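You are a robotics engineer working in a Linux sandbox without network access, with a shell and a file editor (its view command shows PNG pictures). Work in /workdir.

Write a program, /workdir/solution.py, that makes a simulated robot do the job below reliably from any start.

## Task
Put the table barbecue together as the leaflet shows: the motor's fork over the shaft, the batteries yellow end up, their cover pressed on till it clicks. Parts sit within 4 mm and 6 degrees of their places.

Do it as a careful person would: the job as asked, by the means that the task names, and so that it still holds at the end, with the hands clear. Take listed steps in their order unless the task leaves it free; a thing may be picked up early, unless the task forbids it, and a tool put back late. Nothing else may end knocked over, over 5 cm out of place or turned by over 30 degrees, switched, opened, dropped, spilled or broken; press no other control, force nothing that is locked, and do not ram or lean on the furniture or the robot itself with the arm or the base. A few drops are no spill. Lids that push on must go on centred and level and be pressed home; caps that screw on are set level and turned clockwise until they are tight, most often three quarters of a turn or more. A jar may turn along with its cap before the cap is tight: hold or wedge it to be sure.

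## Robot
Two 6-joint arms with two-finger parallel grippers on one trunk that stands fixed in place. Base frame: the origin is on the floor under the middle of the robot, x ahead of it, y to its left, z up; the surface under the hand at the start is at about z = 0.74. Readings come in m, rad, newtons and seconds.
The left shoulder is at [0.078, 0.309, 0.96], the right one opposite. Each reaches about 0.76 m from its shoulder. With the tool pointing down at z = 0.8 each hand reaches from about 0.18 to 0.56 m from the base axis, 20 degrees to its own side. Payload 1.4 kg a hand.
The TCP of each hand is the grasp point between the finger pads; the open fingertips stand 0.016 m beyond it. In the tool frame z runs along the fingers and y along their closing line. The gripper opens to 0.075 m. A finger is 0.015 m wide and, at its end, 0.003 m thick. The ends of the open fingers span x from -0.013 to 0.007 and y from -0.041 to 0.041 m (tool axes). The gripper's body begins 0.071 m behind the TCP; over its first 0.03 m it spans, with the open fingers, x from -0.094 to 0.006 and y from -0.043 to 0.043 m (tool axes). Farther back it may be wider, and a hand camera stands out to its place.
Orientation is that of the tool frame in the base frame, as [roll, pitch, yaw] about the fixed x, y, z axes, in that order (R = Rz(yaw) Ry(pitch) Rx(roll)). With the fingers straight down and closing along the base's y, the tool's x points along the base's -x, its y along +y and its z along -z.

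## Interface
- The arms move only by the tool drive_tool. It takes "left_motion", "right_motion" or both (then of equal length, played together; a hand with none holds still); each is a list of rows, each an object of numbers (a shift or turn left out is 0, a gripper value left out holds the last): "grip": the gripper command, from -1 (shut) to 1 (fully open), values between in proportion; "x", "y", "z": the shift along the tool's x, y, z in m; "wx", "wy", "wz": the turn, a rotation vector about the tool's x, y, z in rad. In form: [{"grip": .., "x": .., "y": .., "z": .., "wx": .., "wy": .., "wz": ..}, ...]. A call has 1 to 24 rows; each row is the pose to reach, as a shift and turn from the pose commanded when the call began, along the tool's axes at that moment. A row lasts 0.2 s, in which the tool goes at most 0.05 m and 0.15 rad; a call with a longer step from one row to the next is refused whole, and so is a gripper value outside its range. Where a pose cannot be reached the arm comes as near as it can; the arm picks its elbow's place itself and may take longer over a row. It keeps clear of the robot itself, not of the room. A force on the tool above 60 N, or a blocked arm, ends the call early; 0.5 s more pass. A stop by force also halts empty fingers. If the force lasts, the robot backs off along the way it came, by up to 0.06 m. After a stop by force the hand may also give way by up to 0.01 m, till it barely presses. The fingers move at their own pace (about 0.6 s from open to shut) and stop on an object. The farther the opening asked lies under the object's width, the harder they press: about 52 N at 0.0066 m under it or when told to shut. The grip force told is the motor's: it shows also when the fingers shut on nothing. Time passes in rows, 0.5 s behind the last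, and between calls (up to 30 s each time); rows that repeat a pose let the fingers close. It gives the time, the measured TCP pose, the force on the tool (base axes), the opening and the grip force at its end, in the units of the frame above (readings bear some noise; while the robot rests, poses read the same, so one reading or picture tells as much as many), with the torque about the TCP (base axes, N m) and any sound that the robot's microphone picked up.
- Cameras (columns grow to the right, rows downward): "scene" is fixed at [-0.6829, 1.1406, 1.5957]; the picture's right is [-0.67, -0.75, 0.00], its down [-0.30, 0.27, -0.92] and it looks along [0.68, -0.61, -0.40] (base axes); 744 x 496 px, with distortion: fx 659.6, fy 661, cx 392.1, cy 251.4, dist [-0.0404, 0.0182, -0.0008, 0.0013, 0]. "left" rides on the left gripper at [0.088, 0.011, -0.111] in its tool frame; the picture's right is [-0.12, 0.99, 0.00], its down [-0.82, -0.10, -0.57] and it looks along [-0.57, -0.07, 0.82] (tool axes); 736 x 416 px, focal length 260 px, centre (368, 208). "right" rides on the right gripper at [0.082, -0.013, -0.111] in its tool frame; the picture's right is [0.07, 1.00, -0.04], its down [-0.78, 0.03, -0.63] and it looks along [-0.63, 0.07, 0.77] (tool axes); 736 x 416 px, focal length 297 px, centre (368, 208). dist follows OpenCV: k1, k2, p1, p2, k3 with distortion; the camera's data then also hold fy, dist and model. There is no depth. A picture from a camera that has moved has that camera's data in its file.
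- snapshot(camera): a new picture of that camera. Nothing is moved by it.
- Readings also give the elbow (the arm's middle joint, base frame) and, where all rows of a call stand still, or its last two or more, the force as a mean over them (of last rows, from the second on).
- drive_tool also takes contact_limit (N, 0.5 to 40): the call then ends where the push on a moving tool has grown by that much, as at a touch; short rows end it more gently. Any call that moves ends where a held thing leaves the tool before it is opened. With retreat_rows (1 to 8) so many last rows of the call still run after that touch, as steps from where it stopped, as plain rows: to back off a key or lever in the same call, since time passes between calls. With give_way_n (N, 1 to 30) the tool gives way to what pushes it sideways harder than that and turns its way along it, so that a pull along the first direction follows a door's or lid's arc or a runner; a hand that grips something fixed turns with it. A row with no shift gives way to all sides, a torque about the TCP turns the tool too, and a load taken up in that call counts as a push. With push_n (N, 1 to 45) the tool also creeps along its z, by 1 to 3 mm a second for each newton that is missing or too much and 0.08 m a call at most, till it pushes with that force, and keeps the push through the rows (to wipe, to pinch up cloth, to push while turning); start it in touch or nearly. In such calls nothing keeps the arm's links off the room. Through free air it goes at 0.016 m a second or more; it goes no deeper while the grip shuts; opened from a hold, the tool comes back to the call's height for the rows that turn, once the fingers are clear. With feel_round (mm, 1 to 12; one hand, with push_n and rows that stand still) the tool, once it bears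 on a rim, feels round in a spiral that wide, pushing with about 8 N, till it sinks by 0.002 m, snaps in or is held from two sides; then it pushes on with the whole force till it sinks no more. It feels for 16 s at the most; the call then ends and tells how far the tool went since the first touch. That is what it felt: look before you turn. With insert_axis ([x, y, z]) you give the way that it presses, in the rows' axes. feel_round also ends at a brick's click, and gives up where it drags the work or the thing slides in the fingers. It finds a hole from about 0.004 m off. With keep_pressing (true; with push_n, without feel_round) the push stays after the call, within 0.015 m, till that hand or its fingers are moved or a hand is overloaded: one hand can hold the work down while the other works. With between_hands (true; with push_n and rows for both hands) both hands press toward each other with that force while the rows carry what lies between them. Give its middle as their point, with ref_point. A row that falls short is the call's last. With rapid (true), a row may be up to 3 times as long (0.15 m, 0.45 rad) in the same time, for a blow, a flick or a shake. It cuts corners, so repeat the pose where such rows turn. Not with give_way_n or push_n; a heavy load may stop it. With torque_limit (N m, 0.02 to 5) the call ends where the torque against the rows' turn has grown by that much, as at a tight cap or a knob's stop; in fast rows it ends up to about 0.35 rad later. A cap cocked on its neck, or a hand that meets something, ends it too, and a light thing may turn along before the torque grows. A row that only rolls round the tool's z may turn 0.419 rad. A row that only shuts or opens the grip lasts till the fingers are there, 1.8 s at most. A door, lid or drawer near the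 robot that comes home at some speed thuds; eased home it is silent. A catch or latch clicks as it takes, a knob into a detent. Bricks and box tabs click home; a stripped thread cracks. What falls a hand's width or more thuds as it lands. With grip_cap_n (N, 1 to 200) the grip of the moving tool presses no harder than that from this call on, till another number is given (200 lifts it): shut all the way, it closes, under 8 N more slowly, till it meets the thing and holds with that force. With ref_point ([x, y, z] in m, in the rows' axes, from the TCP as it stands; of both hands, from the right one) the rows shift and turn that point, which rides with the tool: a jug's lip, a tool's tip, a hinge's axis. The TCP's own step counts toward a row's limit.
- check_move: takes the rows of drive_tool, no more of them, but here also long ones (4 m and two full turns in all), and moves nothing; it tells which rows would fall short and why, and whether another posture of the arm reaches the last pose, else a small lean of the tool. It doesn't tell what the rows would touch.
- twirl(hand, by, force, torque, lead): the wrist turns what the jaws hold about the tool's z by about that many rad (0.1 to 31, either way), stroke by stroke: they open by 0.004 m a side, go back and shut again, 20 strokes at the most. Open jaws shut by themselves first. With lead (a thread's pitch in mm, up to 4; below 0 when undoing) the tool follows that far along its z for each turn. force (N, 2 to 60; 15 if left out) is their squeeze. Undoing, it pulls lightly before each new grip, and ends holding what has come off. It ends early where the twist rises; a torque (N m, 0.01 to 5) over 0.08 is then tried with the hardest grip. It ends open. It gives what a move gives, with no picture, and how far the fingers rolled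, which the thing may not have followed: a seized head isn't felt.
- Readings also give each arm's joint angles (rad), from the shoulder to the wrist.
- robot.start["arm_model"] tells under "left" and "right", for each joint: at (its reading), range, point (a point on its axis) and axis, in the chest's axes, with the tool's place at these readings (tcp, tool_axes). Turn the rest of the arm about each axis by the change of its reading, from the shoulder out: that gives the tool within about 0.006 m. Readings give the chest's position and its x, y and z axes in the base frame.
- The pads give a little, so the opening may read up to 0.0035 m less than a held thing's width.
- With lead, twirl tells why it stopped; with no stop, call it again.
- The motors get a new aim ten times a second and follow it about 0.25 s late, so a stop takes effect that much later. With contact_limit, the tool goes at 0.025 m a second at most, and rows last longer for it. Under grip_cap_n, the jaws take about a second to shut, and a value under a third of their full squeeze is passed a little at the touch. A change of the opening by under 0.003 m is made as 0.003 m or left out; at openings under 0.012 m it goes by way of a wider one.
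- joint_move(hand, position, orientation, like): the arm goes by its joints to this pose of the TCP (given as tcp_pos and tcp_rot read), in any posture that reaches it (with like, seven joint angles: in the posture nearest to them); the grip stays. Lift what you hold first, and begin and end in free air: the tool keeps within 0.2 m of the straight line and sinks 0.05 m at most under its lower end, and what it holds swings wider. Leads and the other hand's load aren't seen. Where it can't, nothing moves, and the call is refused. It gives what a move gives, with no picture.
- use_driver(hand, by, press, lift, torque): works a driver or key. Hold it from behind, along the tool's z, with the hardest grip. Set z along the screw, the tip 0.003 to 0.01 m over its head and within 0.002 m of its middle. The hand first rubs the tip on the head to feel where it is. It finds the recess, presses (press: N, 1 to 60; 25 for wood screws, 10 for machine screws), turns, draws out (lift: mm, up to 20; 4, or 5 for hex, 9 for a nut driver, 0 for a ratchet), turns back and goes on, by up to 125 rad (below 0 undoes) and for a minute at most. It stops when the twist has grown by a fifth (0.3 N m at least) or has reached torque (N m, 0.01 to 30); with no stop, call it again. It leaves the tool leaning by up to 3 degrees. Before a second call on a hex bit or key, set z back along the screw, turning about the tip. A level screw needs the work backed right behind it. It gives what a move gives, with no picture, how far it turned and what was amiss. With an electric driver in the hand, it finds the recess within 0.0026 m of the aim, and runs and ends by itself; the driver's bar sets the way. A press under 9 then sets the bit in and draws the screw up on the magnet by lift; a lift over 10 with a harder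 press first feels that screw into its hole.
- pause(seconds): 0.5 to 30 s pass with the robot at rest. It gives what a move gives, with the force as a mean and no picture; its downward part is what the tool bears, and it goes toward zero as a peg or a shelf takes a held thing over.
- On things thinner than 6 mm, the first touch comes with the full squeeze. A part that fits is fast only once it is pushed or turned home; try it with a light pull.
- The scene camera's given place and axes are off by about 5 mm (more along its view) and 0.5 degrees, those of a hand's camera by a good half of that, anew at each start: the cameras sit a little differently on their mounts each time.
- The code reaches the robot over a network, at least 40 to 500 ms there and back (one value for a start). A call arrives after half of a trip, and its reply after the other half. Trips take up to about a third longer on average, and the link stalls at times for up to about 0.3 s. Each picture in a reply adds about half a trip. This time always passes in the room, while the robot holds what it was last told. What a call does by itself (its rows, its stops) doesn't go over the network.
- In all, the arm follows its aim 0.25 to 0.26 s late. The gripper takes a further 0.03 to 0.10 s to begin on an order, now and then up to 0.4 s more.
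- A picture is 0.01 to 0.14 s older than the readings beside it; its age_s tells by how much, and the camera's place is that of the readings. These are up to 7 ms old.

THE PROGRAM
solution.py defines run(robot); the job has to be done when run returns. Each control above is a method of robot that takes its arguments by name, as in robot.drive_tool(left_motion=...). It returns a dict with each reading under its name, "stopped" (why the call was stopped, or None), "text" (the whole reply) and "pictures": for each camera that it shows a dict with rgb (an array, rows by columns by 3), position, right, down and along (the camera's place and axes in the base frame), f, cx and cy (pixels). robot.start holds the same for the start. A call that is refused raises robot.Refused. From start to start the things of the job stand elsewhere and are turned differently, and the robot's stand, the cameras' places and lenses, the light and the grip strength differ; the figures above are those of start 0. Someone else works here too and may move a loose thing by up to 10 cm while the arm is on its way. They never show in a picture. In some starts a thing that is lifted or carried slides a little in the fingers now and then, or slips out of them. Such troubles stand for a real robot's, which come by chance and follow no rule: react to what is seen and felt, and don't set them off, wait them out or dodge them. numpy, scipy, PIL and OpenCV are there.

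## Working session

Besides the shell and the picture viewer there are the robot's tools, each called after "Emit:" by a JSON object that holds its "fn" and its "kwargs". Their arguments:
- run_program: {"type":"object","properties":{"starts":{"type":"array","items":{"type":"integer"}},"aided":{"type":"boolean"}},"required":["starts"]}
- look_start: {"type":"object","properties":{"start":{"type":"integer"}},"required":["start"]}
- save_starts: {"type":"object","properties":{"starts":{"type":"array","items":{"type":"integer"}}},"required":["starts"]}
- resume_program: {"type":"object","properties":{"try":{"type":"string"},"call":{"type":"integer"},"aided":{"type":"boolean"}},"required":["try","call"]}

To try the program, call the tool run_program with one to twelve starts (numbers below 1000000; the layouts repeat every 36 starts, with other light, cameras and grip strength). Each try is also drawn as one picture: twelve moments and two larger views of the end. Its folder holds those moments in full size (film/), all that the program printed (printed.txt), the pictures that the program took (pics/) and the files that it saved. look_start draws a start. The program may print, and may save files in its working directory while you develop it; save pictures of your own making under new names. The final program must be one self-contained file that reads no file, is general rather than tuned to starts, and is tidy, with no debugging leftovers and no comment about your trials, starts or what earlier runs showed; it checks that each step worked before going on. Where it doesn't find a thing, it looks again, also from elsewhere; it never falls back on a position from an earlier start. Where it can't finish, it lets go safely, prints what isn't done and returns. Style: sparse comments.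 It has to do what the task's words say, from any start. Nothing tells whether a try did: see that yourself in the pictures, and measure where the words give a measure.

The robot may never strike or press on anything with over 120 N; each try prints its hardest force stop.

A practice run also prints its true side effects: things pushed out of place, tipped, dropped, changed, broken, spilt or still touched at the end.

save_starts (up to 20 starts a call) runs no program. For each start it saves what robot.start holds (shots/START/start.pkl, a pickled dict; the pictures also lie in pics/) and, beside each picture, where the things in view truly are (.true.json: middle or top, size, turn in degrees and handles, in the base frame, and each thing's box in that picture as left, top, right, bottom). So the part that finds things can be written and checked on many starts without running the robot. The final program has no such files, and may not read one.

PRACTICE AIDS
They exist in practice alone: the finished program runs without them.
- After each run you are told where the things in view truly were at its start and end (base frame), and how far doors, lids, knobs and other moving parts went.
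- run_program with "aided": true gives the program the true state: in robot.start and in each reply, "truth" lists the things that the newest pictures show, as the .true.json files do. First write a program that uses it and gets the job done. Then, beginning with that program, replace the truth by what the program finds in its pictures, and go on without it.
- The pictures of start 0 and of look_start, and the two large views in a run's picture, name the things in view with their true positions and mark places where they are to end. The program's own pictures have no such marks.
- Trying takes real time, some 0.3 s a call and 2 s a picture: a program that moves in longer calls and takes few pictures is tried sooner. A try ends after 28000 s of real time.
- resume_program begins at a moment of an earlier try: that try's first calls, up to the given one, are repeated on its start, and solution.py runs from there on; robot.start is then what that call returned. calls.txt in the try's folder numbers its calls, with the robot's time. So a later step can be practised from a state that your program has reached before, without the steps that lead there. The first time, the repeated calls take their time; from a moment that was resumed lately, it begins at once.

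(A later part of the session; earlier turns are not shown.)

```bash
cd /workdir && cat src/d_arm.py
```

```text
from b_parts import *  # build: drop
from c_view import *  # build: drop


# ---------------------------------------------------------------- what is known, and how well

class Belief:
    """One Kalman filter over the kit's size, the arms' faults and all poses."""

    def __init__(self):
        self.spread, self.members = np.zeros((0, 0)), []
        self.scale = 1.0
        self.span = self.join(self, [0.025])

    def join(self, member, deviations):
        first = len(self.spread)
        self.spread = block_diag(self.spread, np.diag(np.square(deviations)))
        self.members.append(member)
        return slice(first, len(self.spread))

    def correct(self, change):
        self.scale *= 1 + change[0]

    def fade(self, span, share, deviations):
        """Keeps a share of what is known about some states and adds new doubt."""
        self.spread[span] *= share
        self.spread[:, span] *= share
        self.spread[span, span] += np.diag(np.square(deviations))

    def update(self, slope, noise, information, pull):
        shared = self.spread @ slope.T
        gain = shared @ inv(np.eye(6) + information @ (slope @ shared + noise))
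        self.spread -= gain @ information @ shared.T
        self.spread = (self.spread + self.spread.T) / 2
        change = gain @ pull
        for member in self.members:
            member.correct(change[member.span])


class Frame:
    """An estimated pose, fixed to a parent frame or to the room."""

    def __init__(self, belief, parent, local, deviations):
        self.belief, self.parent, self.local = belief, parent, local
        self.span = belief.join(self, deviations)

    @property
    def at(self):
        return self.local if self.parent is None else self.parent.at @ self.local

    def correct(self, change):
        self.local = nudged(self.local, change)

    def slope(self):
        """How the pose in the room follows from the filter's states."""
        slope, axes = np.zeros((6, len(self.belief.spread))), np.eye(3)
        if self.parent is not None:
            axes = self.parent.at[:3, :3]
            slope = lever(axes @ self.local[:3, 3]) @ self.parent.slope()
        slope[:, self.span] += both(axes)
        return slope

    def attach(self, parent, at, deviations):
        self.parent, self.local = parent, inv(parent.at) @ at
        self.belief.fade(self.span, 0, deviations)

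    def loosen(self, deviations):
        self.belief.fade(self.span, 1, deviations)


class Thing(Frame):
    def __init__(self, kind, parent, local, deviations):
        super().__init__(parent.belief, parent, local, deviations)
        self.kind = kind

    @property
    def body(self):
        """The shape, and the map from its nominal axes into the room."""
        return self.kind.shape, self.at @ pose(np.eye(3) * self.belief.scale)

    def rides_on(self, frame):
        return (frame in (self, self.parent)
                or isinstance(self.parent, Thing) and self.parent.rides_on(frame))


# ---------------------------------------------------------------- the arms

LIMITS = np.array([[-2.5, -1.535, -1.33, -3.106, -1.535, -2.059],
                   [2.5, 2.059, 1.483, -0.035, 1.535, 2.059]])
INNER_LIMITS = LIMITS + [[0.05, 0.05, 0.2, 0.05, 0.05, 0.03], [-0.03] * 6]
SHOULDER, UPPER_ARM = np.array([0.02, 0, 0]), np.array([0, 0, 0.264])
FOREARM, WRIST = np.array([0.245, 0, 0.06]), np.array([0, 0, -0.074])
HAND = np.array([0.044, 0, 0.1663])
WIDEST = 0.075
PAD = 0.0075  # from the TCP to the middle of the pads' ends

# Joint offsets and gains, sag, the foot's shift and tilt, the tool's, and a rest that drifts.
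DRIFT = sigmas(0.7, 0.7, 0.8, 0.15, 0.15, 0.15)
FAULTS = np.r_[0.02, 0.015, 0.02, 0.03, 0.03, 0.03, [0.005] * 6, 0.002, 0.003, 0.012, 0.012,
               0.007, 0.007, 0.004, 0.01, 0.01, 0.001, 0.001, 0.001, 0.005, 0.005, DRIFT]


def finger_sections():
    """Rings of corners along a finger, with its pad at y = 0."""
    rings = []
    for z, thick in ((15, 2.6), (-14.5, 6.3), (-52.6, 19.4), (-66, 19.4)):
        near, far = 6.3 + 0.067 * (15 - z), -7.3 - 0.667 * (15 - z)
        rings.append([(near, 0, z), (near, thick, z), (far, thick, z), (far, 0, z)])
    return np.array(rings)


def gripper_shape(width):
    body = box(-94, 8, -56, 56, -100, -63).corners
    solids = [Solid(body[:4], body[4:], np.zeros((0, 2, 4)))]
    for side in SIDES:
        rings = (finger_sections() + [0, width / MM / 2, 0]) * [1, side, 1]
        tip = [(rings[0, 0], rings[0, 3]), (rings[0, 0], rings[0, 1])]
        for k, (a, b) in enumerate(zip(rings, rings[1:])):
            edges = ([(a[1], b[1]), (a[3], b[3])] + tip)[:4 - 2 * k]
            solids.append(Solid(a, b, with_radius(np.reshape(edges, (-1, 2, 3)))))
    return Shape(solids, step=1.5)


def finger_balls():
    rings, balls = finger_sections()[::-1], []
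    for z in (14, 8, 2, -5, -13, -22, -32, -43, -55):
        near, far, thick = (np.interp(z, rings[:, 0, 2], values)
                            for values in (rings[:, 0, 0], rings[:, 2, 0], rings[:, 1, 1]))
        count = round((near - far) / (thick + 3))
        balls += [(x, thick / 2, z, thick / 2)
                  for x in np.linspace(far + thick / 2, near - thick / 2, max(count, 3))]
    return np.array(balls + [(-68, 9, -58, 10), (-86, 9, -64, 10)]) * MM


FINGER_BALLS = finger_balls()
HAND_BALLS = MM * np.array(
    [(x, y, -79, 18) for x in (-8, -32, -56, -80) for y in (-30, 0, 30)]
    + [(-44, 0, z, 35) for z in (-115, -155, -195)] + [(-85, 0, -112, 22)]
    + [(x, 0, -121, 9) for x in (5, 28, 50, 72)])


def camera_pose(picture):
    u, _, v = np.linalg.svd(np.c_[picture["right"], picture["down"], picture["along"]])
    return pose(u @ v, picture["position"])


class Arm:
    """One arm. `reading` and `command` are in the robot's own terms, `at` is the true pose."""

    def __init__(self, robot, belief, side):
        self.robot, self.belief, self.side = robot, belief, side
        self.foot = np.array([0.06, 0.3 if side == "left" else -0.3, 0.96])
        self.faults = np.zeros(len(FAULTS))
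        self.span = belief.join(self, FAULTS)
        self.angles, self.droop, self.miss = np.zeros((3, 6))
        self.held, self.held_width = None, 0
        self.note(robot.start)
        self.command = self.aim = self.reading
        self.in_step, self.finger_views = False, 0
        picture = robot.start["pictures"].get(side) or robot.snapshot(camera=side)["pictures"][side]
        self.mount = inv(self.reading) @ camera_pose(picture)
        self.camera = Frame(belief, self, self.mount, sigmas(3, 3, 3.5, 0.3, 0.3, 0.3))

    # kinematics

    def joints_for(self, readings):
        """Joint angles for tool poses, and how much room is left to the nearest limit."""
        wrist = readings[..., :3, 3] - readings[..., :3, :3] @ HAND - self.foot
        swing = np.arctan2(wrist[..., 1], wrist[..., 0])
        m = rz(-swing) @ readings[..., :3, :3] @ DOWN
        tip = np.arctan2(m[..., 0, 2], m[..., 2, 2])
        out = np.hypot(wrist[..., 0], wrist[..., 1]) - SHOULDER[0] - WRIST[2] * np.sin(tip)
        up = wrist[..., 2] - WRIST[2] * np.cos(tip)
        a, b, span = norm(UPPER_ARM), norm(FOREARM), np.hypot(out, up)
        bend = np.arccos(np.clip((span ** 2 - a * a - b * b) / (2 * a * b), -1, 1))
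        lean = np.arctan2(out, up) - np.arctan2(b * np.sin(bend), a + b * np.cos(bend))
        elbow = bend - np.arctan2(FOREARM[0], FOREARM[2])
        angles = np.stack([swing, lean, elbow, tip - lean - elbow,
                           -np.arcsin(m[..., 1, 2].clip(-1, 1)),
                           np.arctan2(m[..., 1, 0], m[..., 1, 1])], -1)
        spare = np.minimum(angles - LIMITS[0], LIMITS[1] - angles).min(-1)
        return angles, np.minimum(spare, 7 * (a + b - span))

    def links(self, angles):
        """The places of shoulder, elbow and both wrist joints, the joints' axes and the tool."""
        swing, tips = rz(angles[..., 0]), np.cumsum(angles[..., 1:4], -1)
        frames = [swing] + [swing @ ry(tips[..., k]) for k in range(3)]
        steps = [m @ link for m, link in zip(frames, (SHOULDER, UPPER_ARM, FOREARM, WRIST))]
        places = self.foot + np.cumsum(np.stack(steps, -2), -2)
        tool = frames[3] @ rx(angles[..., 4]) @ rz(angles[..., 5]) @ DOWN
        axes = np.stack([swing[..., 2]] + [swing[..., 1]] * 3 + [frames[3][..., 0], -tool[..., 2]], -2)
        return places, axes, pose(tool, places[..., 3, :] + tool @ HAND)

    def sensitivity(self, angles):
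        """The twist of the tool for one unit of each fault."""
        places, axes, tool = self.links(angles)
        foot = np.broadcast_to(self.foot, places[..., :1, :].shape)
        pivots = np.concatenate([foot, places, places[..., 3:, :]], -2)
        tcp, own = tool[..., None, :3, 3], tool[..., :3, :3].mT
        room = np.broadcast_to(np.eye(3), own.shape)

        def turning(axis, pivot):
            return np.concatenate([np.cross(axis, tcp - pivot), axis], -1)

        def sliding(axis):
            return np.concatenate([axis, 0 * axis], -1)

        masses = np.concatenate([(places[..., :2, :] + places[..., 1:3, :]) / 2, places[..., 3:, :],
                                 apply(tool, [[-0.044, 0, -0.11]])], -2)
        weights = np.triu(np.tile([11.8, 8.8, 7.8, 6.9], (4, 1)))
        moments = weights @ masses - weights.sum(1)[:, None] * places
        torques = (np.cross(UP, moments) * axes[..., 1:5, :]).sum(-1, keepdims=True)
        joints = turning(axes, pivots)
        return np.concatenate([joints, joints * angles[..., None], joints[..., 1:5, :] * torques,
                               sliding(room), turning(room[..., :2, :], foot),
                               sliding(own), turning(own[..., :2, :], tcp),
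                               sliding(room), turning(room, tcp)], -2).mT

    def reading_for(self, tools):
        readings = tools
        for _ in range(3):
            readings = nudged(tools, -self.sensitivity(self.joints_for(readings)[0]) @ self.faults)
        return readings

    def solve(self, tools):
        return self.joints_for(self.reading_for(tools))

    def hand_balls(self, width):
        """Balls that fill the hand, as rows of x, y, z and a radius in the tool's axes."""
        finger = FINGER_BALLS + [0, width / 2, 0, 0]
        camera = [[*apply(self.mount, [x, 0, -0.013]), 0.018] for x in (-0.01, 0.01)]
        return np.r_[finger, finger * [1, -1, 1, 1], HAND_BALLS, camera]

    def balls(self, angles, width):
        """Centres and radii of the balls of hand and forearm, and the true tool pose."""
        places, axes, tool = self.links(angles)
        tool, hand = nudged(tool, self.sensitivity(angles) @ self.faults), self.hand_balls(width)
        shares = np.linspace(0, 1, 6)[:, None]
        forearm = places[..., 1:2, :] * (1 - shares) + places[..., 2:3, :] * shares
        drive = places[..., 3:, :] + 0.07 * axes[..., 4:5, :]
        return (np.concatenate([apply(tool, hand[:, :3]), drive, forearm], -2),
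                np.r_[hand[:, 3], [0.045] * 7], tool)

    # as a member of the filter

    @property
    def at(self):
        return nudged(self.reading, self.effects @ self.faults)

    def correct(self, change):
        self.faults = self.faults + change

    def slope(self):
        slope = np.zeros((6, len(self.belief.spread)))
        slope[:, self.span] = self.effects
        return slope

    def stand_at(self, reading):
        angles = self.joints_for(reading)[0]
        kept = np.exp(-norm(angles - self.angles) / 0.8)
        self.belief.fade(slice(self.span.stop - 6, self.span.stop), kept,
                         DRIFT * np.sqrt(1 - kept ** 2))
        self.faults[-6:] *= kept
        self.reading, self.angles, self.effects = reading, angles, self.sensitivity(angles)

    # motion

    def note(self, reply):
        self.reply = reply
        axes = Rotation.from_euler("xyz", reply[f"{self.side}_tcp_rot"]).as_matrix()
        self.stand_at(pose(axes, reply[f"{self.side}_tcp_pos"]))
        self.width = reply[f"{self.side}_gripper_width"]
        self.force = np.array(reply[f"{self.side}_contact_force"])

    def hold(self, thing):
        self.held, self.held_width = thing, self.width

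    def drive(self, readings, opening=None):
        """Runs through poses, one a row."""
        for first in range(0, len(readings), 24):
            goals = np.asarray(readings[first:first + 24])
            rows = [dict(zip(("x", "y", "z", "wx", "wy", "wz"), row))
                    for row in twist_between(np.eye(4), inv(self.command) @ goals).tolist()]
            if opening is not None:
                rows[0]["grip"] = float(np.clip(2 * opening / WIDEST - 1, -1, 1))
            self.note(self.robot.drive_tool(**{f"{self.side}_motion": rows}))
            self.command = goals[-1]
            stopped = self.reply["stopped"] or "out of reach" in self.reply["text"]
            if stopped:
                self.command, self.in_step = self.reading, False
            if self.held and self.width < 0.4 * self.held_width:
                raise Lost(self.held)
            if stopped:
                raise Trouble(f"the {self.side} arm was stopped")

    def move(self, tool, step=0.012):
        """Goes straight to a true pose, and notes by how much it has missed it."""
        self.aim, wanted = tool, self.reading_for(tool)
        way = twist_between(self.command, nudged(wanted, -self.droop))
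        count = int(max(norm(way[:3]) / step, norm(way[3:]) / 0.08)) + 1
        shares = np.r_[np.arange(1, count), count - 0.25, count] / count
        self.drive(nudged(self.command, shares[:, None] * way))
        self.miss = twist_between(wanted, self.reading)

    def trim(self):
        """Lets later moves make up for the last miss, as far as it is more than mere scatter."""
        size = norm(self.miss[:3])
        self.droop = self.droop + self.miss * (0.3 + 0.55 * size ** 2 / (size ** 2 + 0.0015 ** 2))
        self.miss = np.zeros(6)

    def follow(self, path, pace):
        """Goes along a path of joint angles, starting and ending gently."""
        path, self.droop = np.r_[[self.joints_for(self.command)[0]], path[1:]], np.zeros(6)
        tools = self.links(path)[2]
        steps = twist_between(tools[:-1], tools[1:])
        rows = np.maximum(norm(steps[:, :3], axis=1) / 0.05, norm(steps[:, 3:], axis=1) / 0.15)
        done = np.r_[0, np.cumsum(rows + 1e-6)]
        count = int(done[-1] / pace) + 4
        speeds = np.minimum(np.minimum(np.arange(count) + 1, count - np.arange(count)) / 3, 1)
        wanted = np.cumsum(speeds) / speeds.sum() * done[-1]
        angles = np.stack([np.interp(wanted, done, joint) for joint in path.T], -1)
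        self.drive(self.links(angles)[2])
        self.miss = twist_between(self.command, self.reading)

    def fall_in_step(self):
        """After a stop the commanded pose is not known exactly; a joint move sets it anew."""
        try:
            self.note(self.robot.joint_move(
                hand=self.side, position=self.command[:3, 3].tolist(),
                orientation=Rotation.from_matrix(self.command[:3, :3]).as_euler("xyz").tolist(),
                like=self.reply[f"{self.side}_joint angles"]))
            self.in_step = True
        except self.robot.Refused:
            self.command = self.reading
        self.miss = twist_between(self.command, self.reading)

    def push(self, force):
        """Presses along the fingers, and tells whether a catch was heard to take."""
        self.note(self.robot.drive_tool(**{f"{self.side}_motion": [{}] * 8}, push_n=force))
        self.command, self.in_step = self.reading, False
        return any(sound in str(self.reply.get("heard")) for sound in ("snap", "click"))

    def jaws(self, opening):
        self.drive([self.command] * 2, opening)
```

```bash
cd /workdir && cat src/e_room.py
```

```text
from d_arm import *  # build: drop


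# ---------------------------------------------------------------- seeing and moving in the room

TRUNK = Shape([box(-150, 148, -430, 430, 830, 897), box(-90, 50, -60, 60, 0, 1700)]
              + [rod((60, s * 300, 897), (60, s * 300, 1000), 52) for s in SIDES], step=100)
STANDING = sigmas(1, 1, 0.3, 0.15, 0.15, 1)
PUSHED = sigmas(7, 7, 0, 0, 0, 4)
JOLTED = sigmas(2, 2, 3, 2, 2, 2)
SLID = sigmas(3, 0.2, 3, 0.3, 5, 0.3)


class Room:
    """The things on the table as the cameras see them, and the arms among them."""

    def __init__(self, robot):
        self.robot, self.belief, self.things = robot, Belief(), []
        self.table = Frame(self.belief, None, shift(z=0.74), sigmas(0, 0, 8, 0, 0, 0))
        self.arms = [Arm(robot, self.belief, side) for side in HANDS]
        self.scene = None

    @property
    def scale(self):
        return self.belief.scale

    @property
    def level(self):
        return self.table.at[2, 3]

    def other(self, arm):
        return self.arms[arm is self.arms[0]]

    def all(self, kind):
        return [thing for thing in self.things if thing.kind is kind]

    def add(self, kind, at, deviations):
        """Takes note of a thing on the table, and of what it holds if it is a rack."""
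        thing = Thing(kind, self.table, inv(self.table.at) @ at, deviations)
        self.things += [thing] + [Thing(part, thing, shift(*np.multiply(place, MM * self.scale)), loose)
                                  for part, place, loose in STOCK.get(kind, ())]
        return thing

    # seeing

    def look(self, arm=None):
        """A new picture from a hand, or from the scene camera, without the robot in it."""
        name = arm.side if arm else "scene"
        picture = self.robot.snapshot(camera=name)["pictures"][name]
        if arm:
            arm.stand_at(camera_pose(picture) @ inv(arm.mount))
        elif self.scene is None:
            self.scene = Frame(self.belief, None, camera_pose(picture), sigmas(8, 8, 8, .5, .5, .5))
        frame = arm.camera if arm else self.scene
        view = View(picture, frame.at)
        view.frame, view.reading = frame, arm and arm.reading
        if arm:
            gripper = gripper_shape(arm.width)
            if arm.finger_views < 4 and not arm.held:
                self.find_fingers(arm, view, gripper)
            for hull in gripper.hulls:
                view.blank(apply(arm.at, hull), 16 if hull[:, 2].max() < -0.05 else 3)
        for hull in TRUNK.hulls:
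            view.blank(hull)
        for seen in [self.other(arm)] if arm else self.arms:
            centres, radii, _ = seen.balls(seen.angles, seen.width)
            upper = np.linspace(*seen.links(seen.angles)[0][:2], 7)
            view.blank_balls(np.r_[centres, upper], np.r_[radii, [0.04] * 7] + 0.012)
        return view

    def find_fingers(self, arm, view, gripper):
        """The fingers' outline tells how the camera truly sits on the hand."""
        slope = arm.slope() - lever(arm.at[:3, 3] - view.eye) @ arm.camera.slope()
        noise = np.diag(sigmas(0.3, 0.3, 0.3, 0.3, 0.3, 0.3) ** 2)
        fit = fit_shape(view, gripper, arm.at, slope @ self.belief.spread @ slope.T + noise, 1)
        if fit.over(0.4):
            self.accept(view, arm, fit, slope, noise)
            arm.finger_views += 1

    def expect(self, view, thing):
        """How the thing's pose in the picture follows from the states, and the picture's noise."""
        if view.reading is not None:
            view.frame.parent.stand_at(view.reading)
        view.camera = view.frame.at
        sight = thing.at[:3, 3] - view.eye
        slope = thing.slope() - lever(sight) @ view.frame.slope()
        slope[:3, 0] -= sight
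        blur = 0.1 * MM + 0.25 * norm(sight) / view.f
        return slope, np.diag([blur] * 3 + [blur / thing.kind.shape.extent] * 3) ** 2

    def accept(self, view, frame, fit, slope, noise):
        surprise = twist_between(frame.at, fit.at)
        noise = noise + np.diag(np.repeat(0.08 * norm(surprise.reshape(2, 3), axis=1), 3)) ** 2
        self.belief.update(slope, noise, fit.information, fit.information @ surprise + fit.pull)
        view.camera = view.frame.at

    def fit(self, view, thing, tries=20, doubt=np.zeros(6)):
        slope, noise = self.expect(view, thing)
        extra = both(thing.parent.at[:3, :3]) * doubt
        spread = slope @ self.belief.spread @ slope.T + noise + extra @ extra.T
        others = [other.body for other in self.things if other is not thing]
        return fit_shape(view, thing.kind.shape, thing.at, spread, self.scale, others, tries)

    def observe(self, view, thing, doubt=None, tries=20):
        """Corrects the belief by the thing's edges. With `doubt` it may have moved that far."""
        fit = self.fit(view, thing, tries)
        if doubt is not None and fit.length > 0:
            moved = self.fit(view, thing, 100 if fit.score > 0.55 else 500, doubt)
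            if moved.over(max(thing.kind.plain, fit.score + 0.02 + 15 / fit.length)):
                thing.loosen(doubt)
                fit = moved
        seen = fit.over(thing.kind.plain)
        if seen:
            self.accept(view, thing, fit, *self.expect(view, thing))
        return seen

    def track(self, view, thing):
        """Observes a thing that may have moved a little, and first what it rests on."""
        doubt = PUSHED if thing.parent is self.table else SLID
        if isinstance(thing.parent, Thing):
            self.track(view, thing.parent)
            doubt = JOLTED
        thing.loosen(0.05 * doubt)
        return self.observe(view, thing, doubt)

    # moving

    def gap(self, centres, radii, bodies):
        """The least distance of each set of balls from the table and the bodies."""
        gaps = centres[..., 2] - self.level
        for shape, placement in bodies:
            gaps = np.minimum(gaps, shape.distance(apply(inv(placement), centres), radii + 0.025))
        return (gaps - radii).min(-1)

    def clearance(self, arm, angles, width, load=None, ignore=()):
        """For each posture, the least gap between the arm with its load and everything else."""
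        centres, radii, tool = arm.balls(angles, width)
        own = np.arange(len(radii) - 7)
        least = (TRUNK.distance(centres, radii + 0.05) - radii)[..., own[:-2]].min(-1) - 0.022
        if load is not None:
            own = np.r_[own, len(radii) + np.arange(len(load))]
            centres = np.concatenate([centres, apply(tool, load)], -2)
            radii = np.r_[radii, np.zeros(len(load))]
        bodies = [t.body for t in self.things if t is not arm.held and t not in ignore]
        least = np.minimum(least, self.gap(centres, radii, bodies + [(TRUNK, np.eye(4))]))

        shoulder, elbow = np.split(arm.links(angles)[0][..., :2, :], 2, -2)
        offsets, along = centres[..., own, :] - shoulder, unit(elbow - shoulder)
        nearest = (offsets * along).sum(-1, keepdims=True).clip(0, 0.264) * along
        return np.minimum(least, (norm(offsets - nearest, axis=-1) - radii[own] - 0.04).min(-1))

    def load_of(self, arm):
        return arm.held and apply(arm.held.local, arm.held.kind.shape.probes * self.scale)

    def gap_between_arms(self, arm, angles):
        def balls(one, at):
            centres, radii, tool = one.balls(at, one.width)
            big = (radii > 0.008) | (np.arange(len(radii)) % 6 == 0)
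            load = np.zeros((0, 3)) if one.held is None else self.load_of(one)[::4]
            return (np.concatenate([centres[..., big, :], apply(tool, load)], -2),
                    np.r_[radii[big], np.full(len(load), 0.01)])

        other = self.other(arm)
        (a, ra), (b, rb) = balls(arm, angles), balls(other, other.angles)
        return (norm(a[..., None, :] - b, axis=-1) - ra[:, None] - rb).min((-1, -2))

    def detours(self, arm, goal):
        """Paths of joint angles to a pose: the straight one, then up, over and down, ever wider."""
        ends = np.array([arm.command, arm.reading_for(goal)])
        legs = arm.joints_for(shift(z=np.arange(0, 0.4, 0.0125)) @ ends[:, None])[0]
        legs[:, 1:] = legs[:, 1:].clip(*INNER_LIMITS)
        level = np.rint((ends[:, 2, 3].max() - ends[:, 2, 3]) / 0.0125).astype(int)
        shapes = [((0, 0), 0)] + [(level + rise, 0) for rise in range(0, 16, 3)]
        chance = np.random.default_rng(0)
        for width in np.linspace(0.1, 0.6, 150):
            bulge = width * (chance.normal(size=6) - [0, 0.5, 0.8, 0, 0, 0])
            shapes.append((chance.integers(0, level + 10), bulge))
        for (up, down), bulge in shapes:
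            first, last = legs[0, :up + 1], legs[1, :down + 1][::-1]
            count = int((np.abs(first[-1] - last[0]) + 3 * np.abs(bulge)).max() / 0.04) + 2
            share = np.linspace(0, 1, count)[1:-1, None]
            over = first[-1] + share * (last[0] - first[-1]) + np.sin(np.pi * share) * bulge
            path = np.r_[first, over.clip(*INNER_LIMITS), last]
            outward = ((arm.links(path)[0][:, 3] - arm.foot) * rz(path[:, 0])[..., 0]).sum(1)
            if outward.min() > min(0.09, *outward[[0, -1]]) - 0.01:
                yield path

    def route(self, arm, goal):
        """The first path that keeps clear of everything, or else the one that does so best."""
        best = -1, None
        for path in self.detours(arm, goal):
            gaps = np.minimum(self.clearance(arm, path, arm.width, self.load_of(arm)),
                              self.gap_between_arms(arm, path) - 0.02)
            gone = np.r_[0, np.cumsum(norm(np.diff(path, axis=0), axis=1))]
            wanted = np.minimum(np.minimum(gaps[0] + 0.02 * gone, 0.02),
                                gaps[-1] + 0.02 * (gone[-1] - gone)) - 0.002
            share = ((gaps + 0.003) / (wanted.clip(0) + 0.003))[gaps < wanted].min(initial=1)
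            if share > best[0]:
                best = share, path
            if share > 0.85:
                break
        if best[0] < 0.8: self.tight(arm, *best)  # dev
        return best[1] if best[0] > 0.45 else None

    def travel(self, arm, goal, opening=None):
        path = self.route(arm, goal)
        if path is None:
            raise Trouble(f"the {arm.side} arm finds no free way")
        arm.follow(path, pace=0.6 if arm.held else 0.85)
        if not arm.in_step or norm(arm.miss[:3]) > (0.012 if arm.held else 0.005):
            arm.fall_in_step()
        if opening is not None and abs(opening - arm.width) > 0.004:
            arm.jaws(opening)

    def leanings(self, arm, tools):
        """The poses, leant ever more from or toward the shoulder."""
        leans = np.array([0, 0.05, -0.05, 0.1, -0.1, 0.2, -0.2, 0.35])
        axis = np.cross(tools[..., :3, 3] - arm.foot, UP)
        return nudged(tools, np.multiply.outer(leans, np.concatenate([0 * axis, unit(axis)], -1)))

    def within_reach(self, arm, tool):
        tools = self.leanings(arm, tool)
        return tools[np.argmax(arm.solve(tools)[1].clip(None, 0.01))]

    def stand_off(self, arm, tool, distance, opening):
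        """A pose about that far behind the given one, in reach and with room for the jaws."""
        if distance < 0.01:
            return shift(z=distance) @ tool
        back, up = combinations(distance * np.array([1, 0.7, 0.4]), distance * np.arange(5) / 3)
        tools = self.leanings(arm, shift(z=up) @ tool @ shift(z=-back)).reshape(-1, 4, 4)
        angles, spare = arm.solve(tools)
        cost = (norm(twist_between(tools[0], tools) * np.repeat([1, 0.15], 3), axis=1)
                + 20 * (distance / 6 - self.clearance(arm, angles, opening)).clip(0)
                + 20 * (0.03 - spare).clip(0))
        return tools[cost.argmin()]

    def hover(self, arm, tool):
        """Stands the open hand off from a pose, so that its camera sees what is there."""
        self.travel(arm, self.stand_off(arm, tool, 0.06, 0.065), 0.065)

    def park(self, arm):
        angles = np.array([np.sign(arm.foot[1]) * 0.7, 0.1, -0.1, -0.2, 0, 0])
        if np.abs(arm.angles - angles).max() > 0.25:
            self.travel(arm, arm.links(angles)[2])

    def visit(self, arm, target, heading, elevation, distance):
        """Brings a hand's camera to look at a point, as nearly as it can from the given side."""
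        radial = np.arctan2(*(target - arm.foot)[1::-1])
        yaw, pitch, far = combinations(radial + np.arange(-2.1, 2.2, 0.3), np.arange(-0.3, 1.3, 0.2),
                                       (1, 1.25, 1.5, 2, 2.6, 3.4))
        axes = rz(yaw) @ ry(-pitch) @ DOWN
        sight = arm.mount[:3, :3] @ [0, np.sin(0.3), np.cos(0.3)]
        tools = pose(axes, target - axes @ arm.mount[:3, 3] - distance * far[:, None] * (axes @ sight))
        cost = norm(axes @ sight - rz(heading) @ ry(elevation)[:, 0], axis=1) + 0.6 * far
        angles, spare = arm.solve(tools)
        order = [k for k in np.argsort(cost) if spare[k] > 0.06][:60]
        free = (self.clearance(arm, angles[order], WIDEST, self.load_of(arm)) > 0.024) \
            & (self.gap_between_arms(arm, angles[order]) > 0.045)
        if not free.any():
            raise Trouble(f"the {arm.side} camera has no place to look from")
        self.travel(arm, tools[order][free][0], None if arm.held else WIDEST)
        return self.look(arm)
```

```bash
cd /workdir && cat src/g_plan.py
```

```text
from e_room import *  # build: drop


# ---------------------------------------------------------------- planning

CELL, MAP_CORNER, MAP_SIZE = 0.004, np.array([0.05, -0.95]), (260, 450)
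REGRIP_COST, DRAG_COST, HOPELESS_COST = 2.5, 2.0, 9.0


def cells(points):
    whole = np.rint((points[..., :2] - MAP_CORNER) / CELL).astype(np.int32)
    return whole.clip(0, np.subtract(MAP_SIZE, 1))


def patch(image, points, value):
    cv2.fillConvexPoly(image, cv2.convexHull(cells(points)[:, ::-1].astype(np.int32)), value)


def least_on(image, poses, points):
    """For each pose, the map's least value under the points."""
    least = np.full(len(poses), np.inf)
    for point in points:
        least = np.minimum(least, image[tuple(cells(poses[:, :2, :3] @ point + poses[:, :2, 3]).T)])
    return least


def footprint(points, spacing=0.014):
    """The lowest of the points over each small square."""
    points = points[np.argsort(points[:, 2])]
    return points[np.unique(np.rint(points[:, :2] / spacing), axis=0, return_index=True)[1]]


class Planner(Room):
    """Chooses grips, places to set parts down, and where the trough has to stand."""

    def grips(self, kind):
        holds = kind.holds
        return pose(holds.axes, holds.points * self.scale - PAD * holds.axes[..., 2])

    def opening(self, kind, hold):
        return np.minimum(WIDEST, kind.holds.widths[hold] * self.scale + 2 * kind.play)

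    def seat_on_trough(self, step):
        _, place, yaw = STEPS[step]
        return pose(rz(yaw * DEG), np.multiply(place, MM * self.scale))

    def riders(self):
        """The trough and all that is on it."""
        return [thing for thing in self.things if thing.rides_on(self.trough)]

    # grips

    def strain(self, arm, tools, rise, rough=False):
        """What it costs to come near the arm's limits at the poses and `rise` above them."""
        solve = arm.joints_for if rough else arm.solve
        spare = np.minimum(solve(tools)[1], solve(shift(z=rise) @ tools)[1]) - 0.03 * rough
        return np.where(spare > 0.025, 8 * (0.25 - spare).clip(0), np.inf)

    def pick_costs(self, arm, thing, at=None, ignore=()):
        """For each hold, the cost of taking the thing by it, and the best of its like turns."""
        kind, real = thing.kind, at is None
        tools = (thing.at if real else at) @ kind.turns[:, None] @ self.grips(kind)
        distinct, first, back = np.unique(tools.reshape(-1, 16).round(5) + 0, True, True, axis=0)
        distinct = distinct.reshape(-1, 4, 4)
        costs = self.strain(arm, distinct, kind.lift + 0.008)
        openings = self.opening(kind, first % tools.shape[1])
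        for opening in np.unique(openings[np.isfinite(costs)]):
            some = np.isfinite(costs) & (openings == opening)
            there = distinct[some]
            ends = np.array([there, there @ shift(z=-0.04), shift(z=kind.lift + 0.01) @ there])
            gaps = self.clearance(arm, arm.solve(ends)[0], opening,
                                  ignore=ignore if real else [thing]).min(0)
            costs[some] += np.where(gaps > 0.002, 100 * (0.004 - gaps).clip(0), np.inf)
        costs = costs[back].reshape(tools.shape[:2])
        return costs.min(0), costs.argmin(0)

    def room_costs(self, arm, step):
        """For each hold, the cost of its own, and none but if the hand has room at the seat."""
        kind, size = STEPS[step][0], pose(np.eye(3) * self.scale)
        bodies = [self.trough.body] + [(STEPS[k][0].shape, self.trough.at @ self.seat_on_trough(k) @ size)
                                       for k in range(step)]
        tools = self.trough.at @ self.seat_on_trough(step) @ self.grips(kind)
        costs = kind.holds.costs.copy()
        for width in np.unique(kind.holds.widths):
            some, balls = kind.holds.widths == width, arm.hand_balls(width * self.scale + 0.004)
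            radii = balls[:, 3] + 0.005 * (balls[:, 3] > 0.008)
            gaps = self.gap(apply(tools[some], balls[:, :3]), radii, bodies)
            costs[some] += np.where(gaps > -0.003, 500 * (0.001 - gaps).clip(0), np.inf)
        return costs

    def seat_costs(self, arm, step):
        kind = STEPS[step][0]
        tools = self.trough.at @ self.seat_on_trough(step) @ self.grips(kind)
        costs = self.room_costs(arm, step) + self.strain(arm, tools, kind.entry + 0.02)
        some = np.isfinite(costs)
        if some.any():
            gaps = self.clearance(arm, arm.solve(tools[some])[0], 0.03,
                                  ignore=self.riders() + [self.parts[step]])
            costs[some] += np.where(gaps > 0.008, 0, np.inf)
        return costs

    def plan_direct(self, step):
        """The cheapest arm, hold and like turn that bring a step's part to its seat in one go."""
        plans = []
        for arm in self.arms:
            costs, turns = self.pick_costs(arm, self.parts[step])
            costs += self.seat_costs(arm, step)
            plans.append((costs.min(), arm, costs.argmin(), turns[costs.argmin()]))
        return min(plans, key=lambda plan: plan[0])

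    # the table from above

    def free_map(self, bodies, above=0.0):
        """Each cell's distance from the bodies' parts that stand higher than `above`."""
        free = np.ones(MAP_SIZE, np.uint8)
        for shape, placement in bodies:
            for hull in shape.hulls:
                corners = apply(placement, hull)
                if corners[:, 2].max() > self.level + above:
                    patch(free, corners, 0)
        return cv2.distanceTransform(free, cv2.DIST_L2, 5).clip(0, 100) * CELL

    def mark_table(self):
        """The table is trusted only as far as things stand on it."""
        area = np.zeros(MAP_SIZE, np.uint8)
        patch(area, np.concatenate([apply(thing.body[1], thing.kind.shape.corners)
                                    for thing in self.things if thing.parent is self.table]), 1)
        self.inland = cv2.distanceTransform(area, cv2.DIST_L2, 5) * CELL

    def free_spots(self, thing, keep_off=()):
        """Upright poses on the table where the thing has room, and a cost for tight ones."""
        kind = thing.kind
        x, y, yaw = combinations(np.arange(0.2, 0.72, 0.025), np.arange(-0.75, 0.5, 0.025),
                                 np.arange(0, 360 / len(kind.turns), 30) * DEG)
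        spots = pose(rz(yaw), np.c_[x, y, 0 * x + self.level])
        bodies = [t.body for t in self.things if t is not thing] + list(keep_off)
        outline = footprint(kind.shape.probes * self.scale)
        room = least_on(self.free_map(bodies), spots, outline)
        good = (room > 0.018) & (least_on(self.inland, spots, outline) > 0.003)
        return spots[good], 40 * (0.045 - room[good]).clip(0)

    def plan_shift(self, step, keep_off=()):
        """A spot to bring a step's part to, from which it can be taken on to its seat."""
        thing = self.parts[step]
        kind, grips = thing.kind, self.grips(thing.kind)
        spots, crowded = self.free_spots(thing, keep_off)
        picks = [self.pick_costs(arm, thing) for arm in self.arms]
        seats = [kind.holds.costs if keep_off else self.seat_costs(arm, step) for arm in self.arms]

        def cheapest(arm, costs):
            holds = [k for k in np.lexsort((costs, ~kind.holds.usual)) if np.isfinite(costs[k])][:40]
            turns = kind.turns[::len(kind.turns) // 6 or 1]
            tools = spots[:, None] @ (turns[:, None] @ grips[holds]).reshape(-1, 4, 4)
            return (self.strain(arm, tools, 0.02, rough=True)
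                    + np.tile(costs[holds], len(turns))).min(1, initial=np.inf)

        there = [cheapest(arm, pick[0] + kind.holds.costs) for arm, pick in zip(self.arms, picks)]
        onward = [cheapest(arm, seat) for arm, seat in zip(self.arms, seats)]
        rough = (np.min(there, 0) + np.min(onward, 0) + crowded
                 + norm(spots[:, :3, 3] - thing.at[:3, 3], axis=1))
        plans = []
        for k in np.argsort(rough)[:min(60, np.isfinite(rough).sum())]:
            onward = min((self.pick_costs(arm, thing, spots[k])[0] + seat).min()
                         for arm, seat in zip(self.arms, seats))
            for arm, (costs, turns) in zip(self.arms, picks):
                down, down_turns = self.pick_costs(arm, thing, spots[k])
                costs = costs + kind.holds.costs + down + onward + crowded[k]
                hold = costs.argmin()
                if np.isfinite(costs[hold]):
                    plans.append((costs[hold], arm, hold, turns[hold],
                                  spots[k] @ kind.turns[down_turns[hold]]))
            if len(plans) > 5:
                break
        return min(plans, key=lambda plan: plan[0])[1:] if plans else None

    def plan_press(self, step):
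        """An arm, and where its fingertips go on the top of a seated part, in the trough's axes."""
        heading, pitch = combinations(np.arange(0, 360, 15) * DEG, np.arange(0, 25, 5) * DEG)
        touches = (self.seat_on_trough(step) @ shift(z=STEPS[step][0].shape.high[2] * self.scale)
                   @ pose(rz(heading) @ ry(-pitch) @ DOWN) @ shift(z=-0.015))
        tools, plans = self.trough.at @ touches, []
        for arm in self.arms:
            gaps = self.clearance(arm, arm.solve(tools)[0], 0.024, ignore=[self.parts[step]])
            costs = (self.strain(arm, tools, 0.03) + 8 * pitch + np.abs(np.sin(heading))
                     + np.where(gaps > 0.002, 0, np.inf))
            plans.append((costs.min(), arm, touches[costs.argmin()]))
        return min(plans, key=lambda plan: plan[0])

    # the trough's place

    def stand_costs(self, stands, steps, rough):
        """For each pose of the trough, what the steps would cost. The first has to be possible."""
        total = np.zeros(len(stands))
        for step, holds in steps:
            kind, alive = STEPS[step][0], np.isfinite(total)
            best = np.full(alive.sum(), np.inf if step == steps[0][0] else HOPELESS_COST)
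            for arm, costs in zip(self.arms, holds):
                for hold in np.nonzero(np.isfinite(costs) & kind.holds.usual)[0]:
                    open_to = best > costs[hold]
                    if open_to.any():
                        tools = stands[alive][open_to] @ (self.seat_on_trough(step) @ self.grips(kind)[hold])
                        cost = costs[hold] + self.strain(arm, tools, kind.entry + 0.025, rough)
                        cost[(tools @ arm.mount)[:, 0, 3] < 0.19] = np.inf
                        best[open_to] = np.minimum(best[open_to], cost)
            total[alive] += best
            total[total > total.min() + 16] = np.inf
        return total

    def plan_drag(self, steps):
        """The trough's way to the best place for the steps, and the small parts that bar it."""
        here, riders = self.trough.at, self.riders()
        grid = [here[0, 3] + np.arange(-30, 8) * 0.018, here[1, 3] + np.arange(-14, 15) * 0.018,
                yaw_of(here) + np.arange(-20, 21) * 9 * DEG]
        x, y, yaw = combinations(*grid)
        number = np.arange(len(x)).reshape([len(g) for g in grid])
        stands, start = pose(rz(yaw), np.c_[x, y, 0 * x + here[2, 3]]), number[30, 14, 20]

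        outline = footprint(np.concatenate([apply(inv(here) @ t.body[1], t.kind.shape.probes)
                                            for t in riders] + [TROUGH_FLOOR * self.scale]))
        tiers = np.array([0, 0.036, 0.053, 0.075])
        tier = np.searchsorted(tiers, outline[:, 2] - 0.005).clip(1) - 1
        near = np.nonzero((least_on(self.inland, stands, outline[tier == 0]) > 0.012)
                          | (norm(stands[:, :3, 3] - here[:3, 3], axis=1) < 0.04)
                          & (np.abs(yaw - yaw[start]) < 10 * DEG))[0]

        def gaps(things, tiers):
            least, bodies = np.zeros(len(stands)), [thing.body for thing in things]
            least[near] = np.min([least_on(self.free_map(bodies, above), stands[near], outline[tier == k])
                                  for k, above in enumerate(tiers)], 0)
            return least

        rest = [t for t in self.things if t not in riders and t.rides_on(self.table)]
        small = [t for t in rest if t.kind in (MOTOR, BATTERY, COVER)]
        groups = [[t for t in rest if t not in small]] + [[t] for t in small]
        passing = np.array([gaps(group, tiers) for group in groups])
        beside = np.array([gaps([t for t in group if t in self.parts], 0 * tiers) for group in groups])
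        crowded = 60 * (0.03 - beside).clip(0) + 4 * (beside < 0.005)
        crowded[0] /= 4

        moves = np.array([m for m in product((-1, 0, 1), repeat=3) if any(m)])
        inner = np.intersect1d(number[1:-1, 1:-1, 1:-1], near)
        tails = np.repeat(inner, len(moves))
        heads = tails + np.tile(moves @ number.strides // number.itemsize, len(inner))
        lengths = np.tile(norm(moves * [0.018, 0.018, 0.025], axis=1), len(inner))
        ways = []
        for stays in product((True, False), repeat=len(small)):
            stays = np.array([True, *stays])
            gap = passing[stays].min(0)
            free = gap[heads] > min(0.009, gap[start] - 0.002)
            weights = lengths * (2 + 500 * (0.025 - gap[heads]).clip(0))
            graph = csr_matrix((weights[free], (tails[free], heads[free])), (len(x), len(x)))
            cost, before = dijkstra(graph, indices=start, return_predecessors=True)
            cost += DRAG_COST * (cost > 0) + REGRIP_COST * (~stays).sum() + crowded[stays].sum(0)
            ways.append((cost, before, [t for t, stay in zip(small, stays[1:]) if not stay]))

        holds = []
        for step in steps:
            regrip = REGRIP_COST if self.parts[step].parent is self.table else np.inf
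            holds.append((step, [self.room_costs(arm, step) + np.minimum(
                self.pick_costs(arm, self.parts[step], ignore=riders)[0], regrip) for arm in self.arms]))
        way = np.min([cost for cost, _, _ in ways], 0)
        goals = np.nonzero(np.isfinite(way))[0]
        for rough, keep in ((True, 150), (False, 1)):
            total = way[goals] + self.stand_costs(stands[goals], holds, rough)
            goals = goals[np.argsort(total)[:keep]]
        path = [goals[0] if np.isfinite(total.min()) else start]
        _, before, barring = min(ways, key=lambda one: one[0][path[0]])
        while path[-1] != start:
            path.append(before[path[-1]])
        corners = np.c_[x, y, yaw][path[::-1]]
        corners[1:-1] = (corners[:-2] + 2 * corners[1:-1] + corners[2:]) / 4
        return pose(rz(corners[:, 2]), np.insert(corners[:, :2], 2, here[2, 3], 1)), barring

    def plan_trough_grip(self, path):
        """The arm and hold that take the trough farthest along its way."""
        grips, riders, plans = self.grips(TROUGH), self.riders(), []
        for arm in self.arms:
            costs = self.pick_costs(arm, self.trough)[0] + TROUGH.holds.costs
            for hold in np.nonzero(np.isfinite(costs))[0]:
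                angles, spare = arm.solve(path @ grips[hold])
                free = (spare > 0.025) & (self.clearance(arm, angles, 0.02, ignore=riders) > 0.012)
                reach = np.cumprod(free).sum()
                while 1 < reach < len(path) and spare[reach - 1] < 0.12:
                    reach -= 1
                cost = costs[hold] + 4 * (0.25 - spare[reach - 1]).clip(0)
                plans.append((cost - 0.6 * reach - 3 * (reach == len(path)), arm, hold, reach))
        plans = [plan for plan in plans if plan[3] > 1]
        return min(plans, key=lambda plan: plan[0])[1:] if plans else None
```

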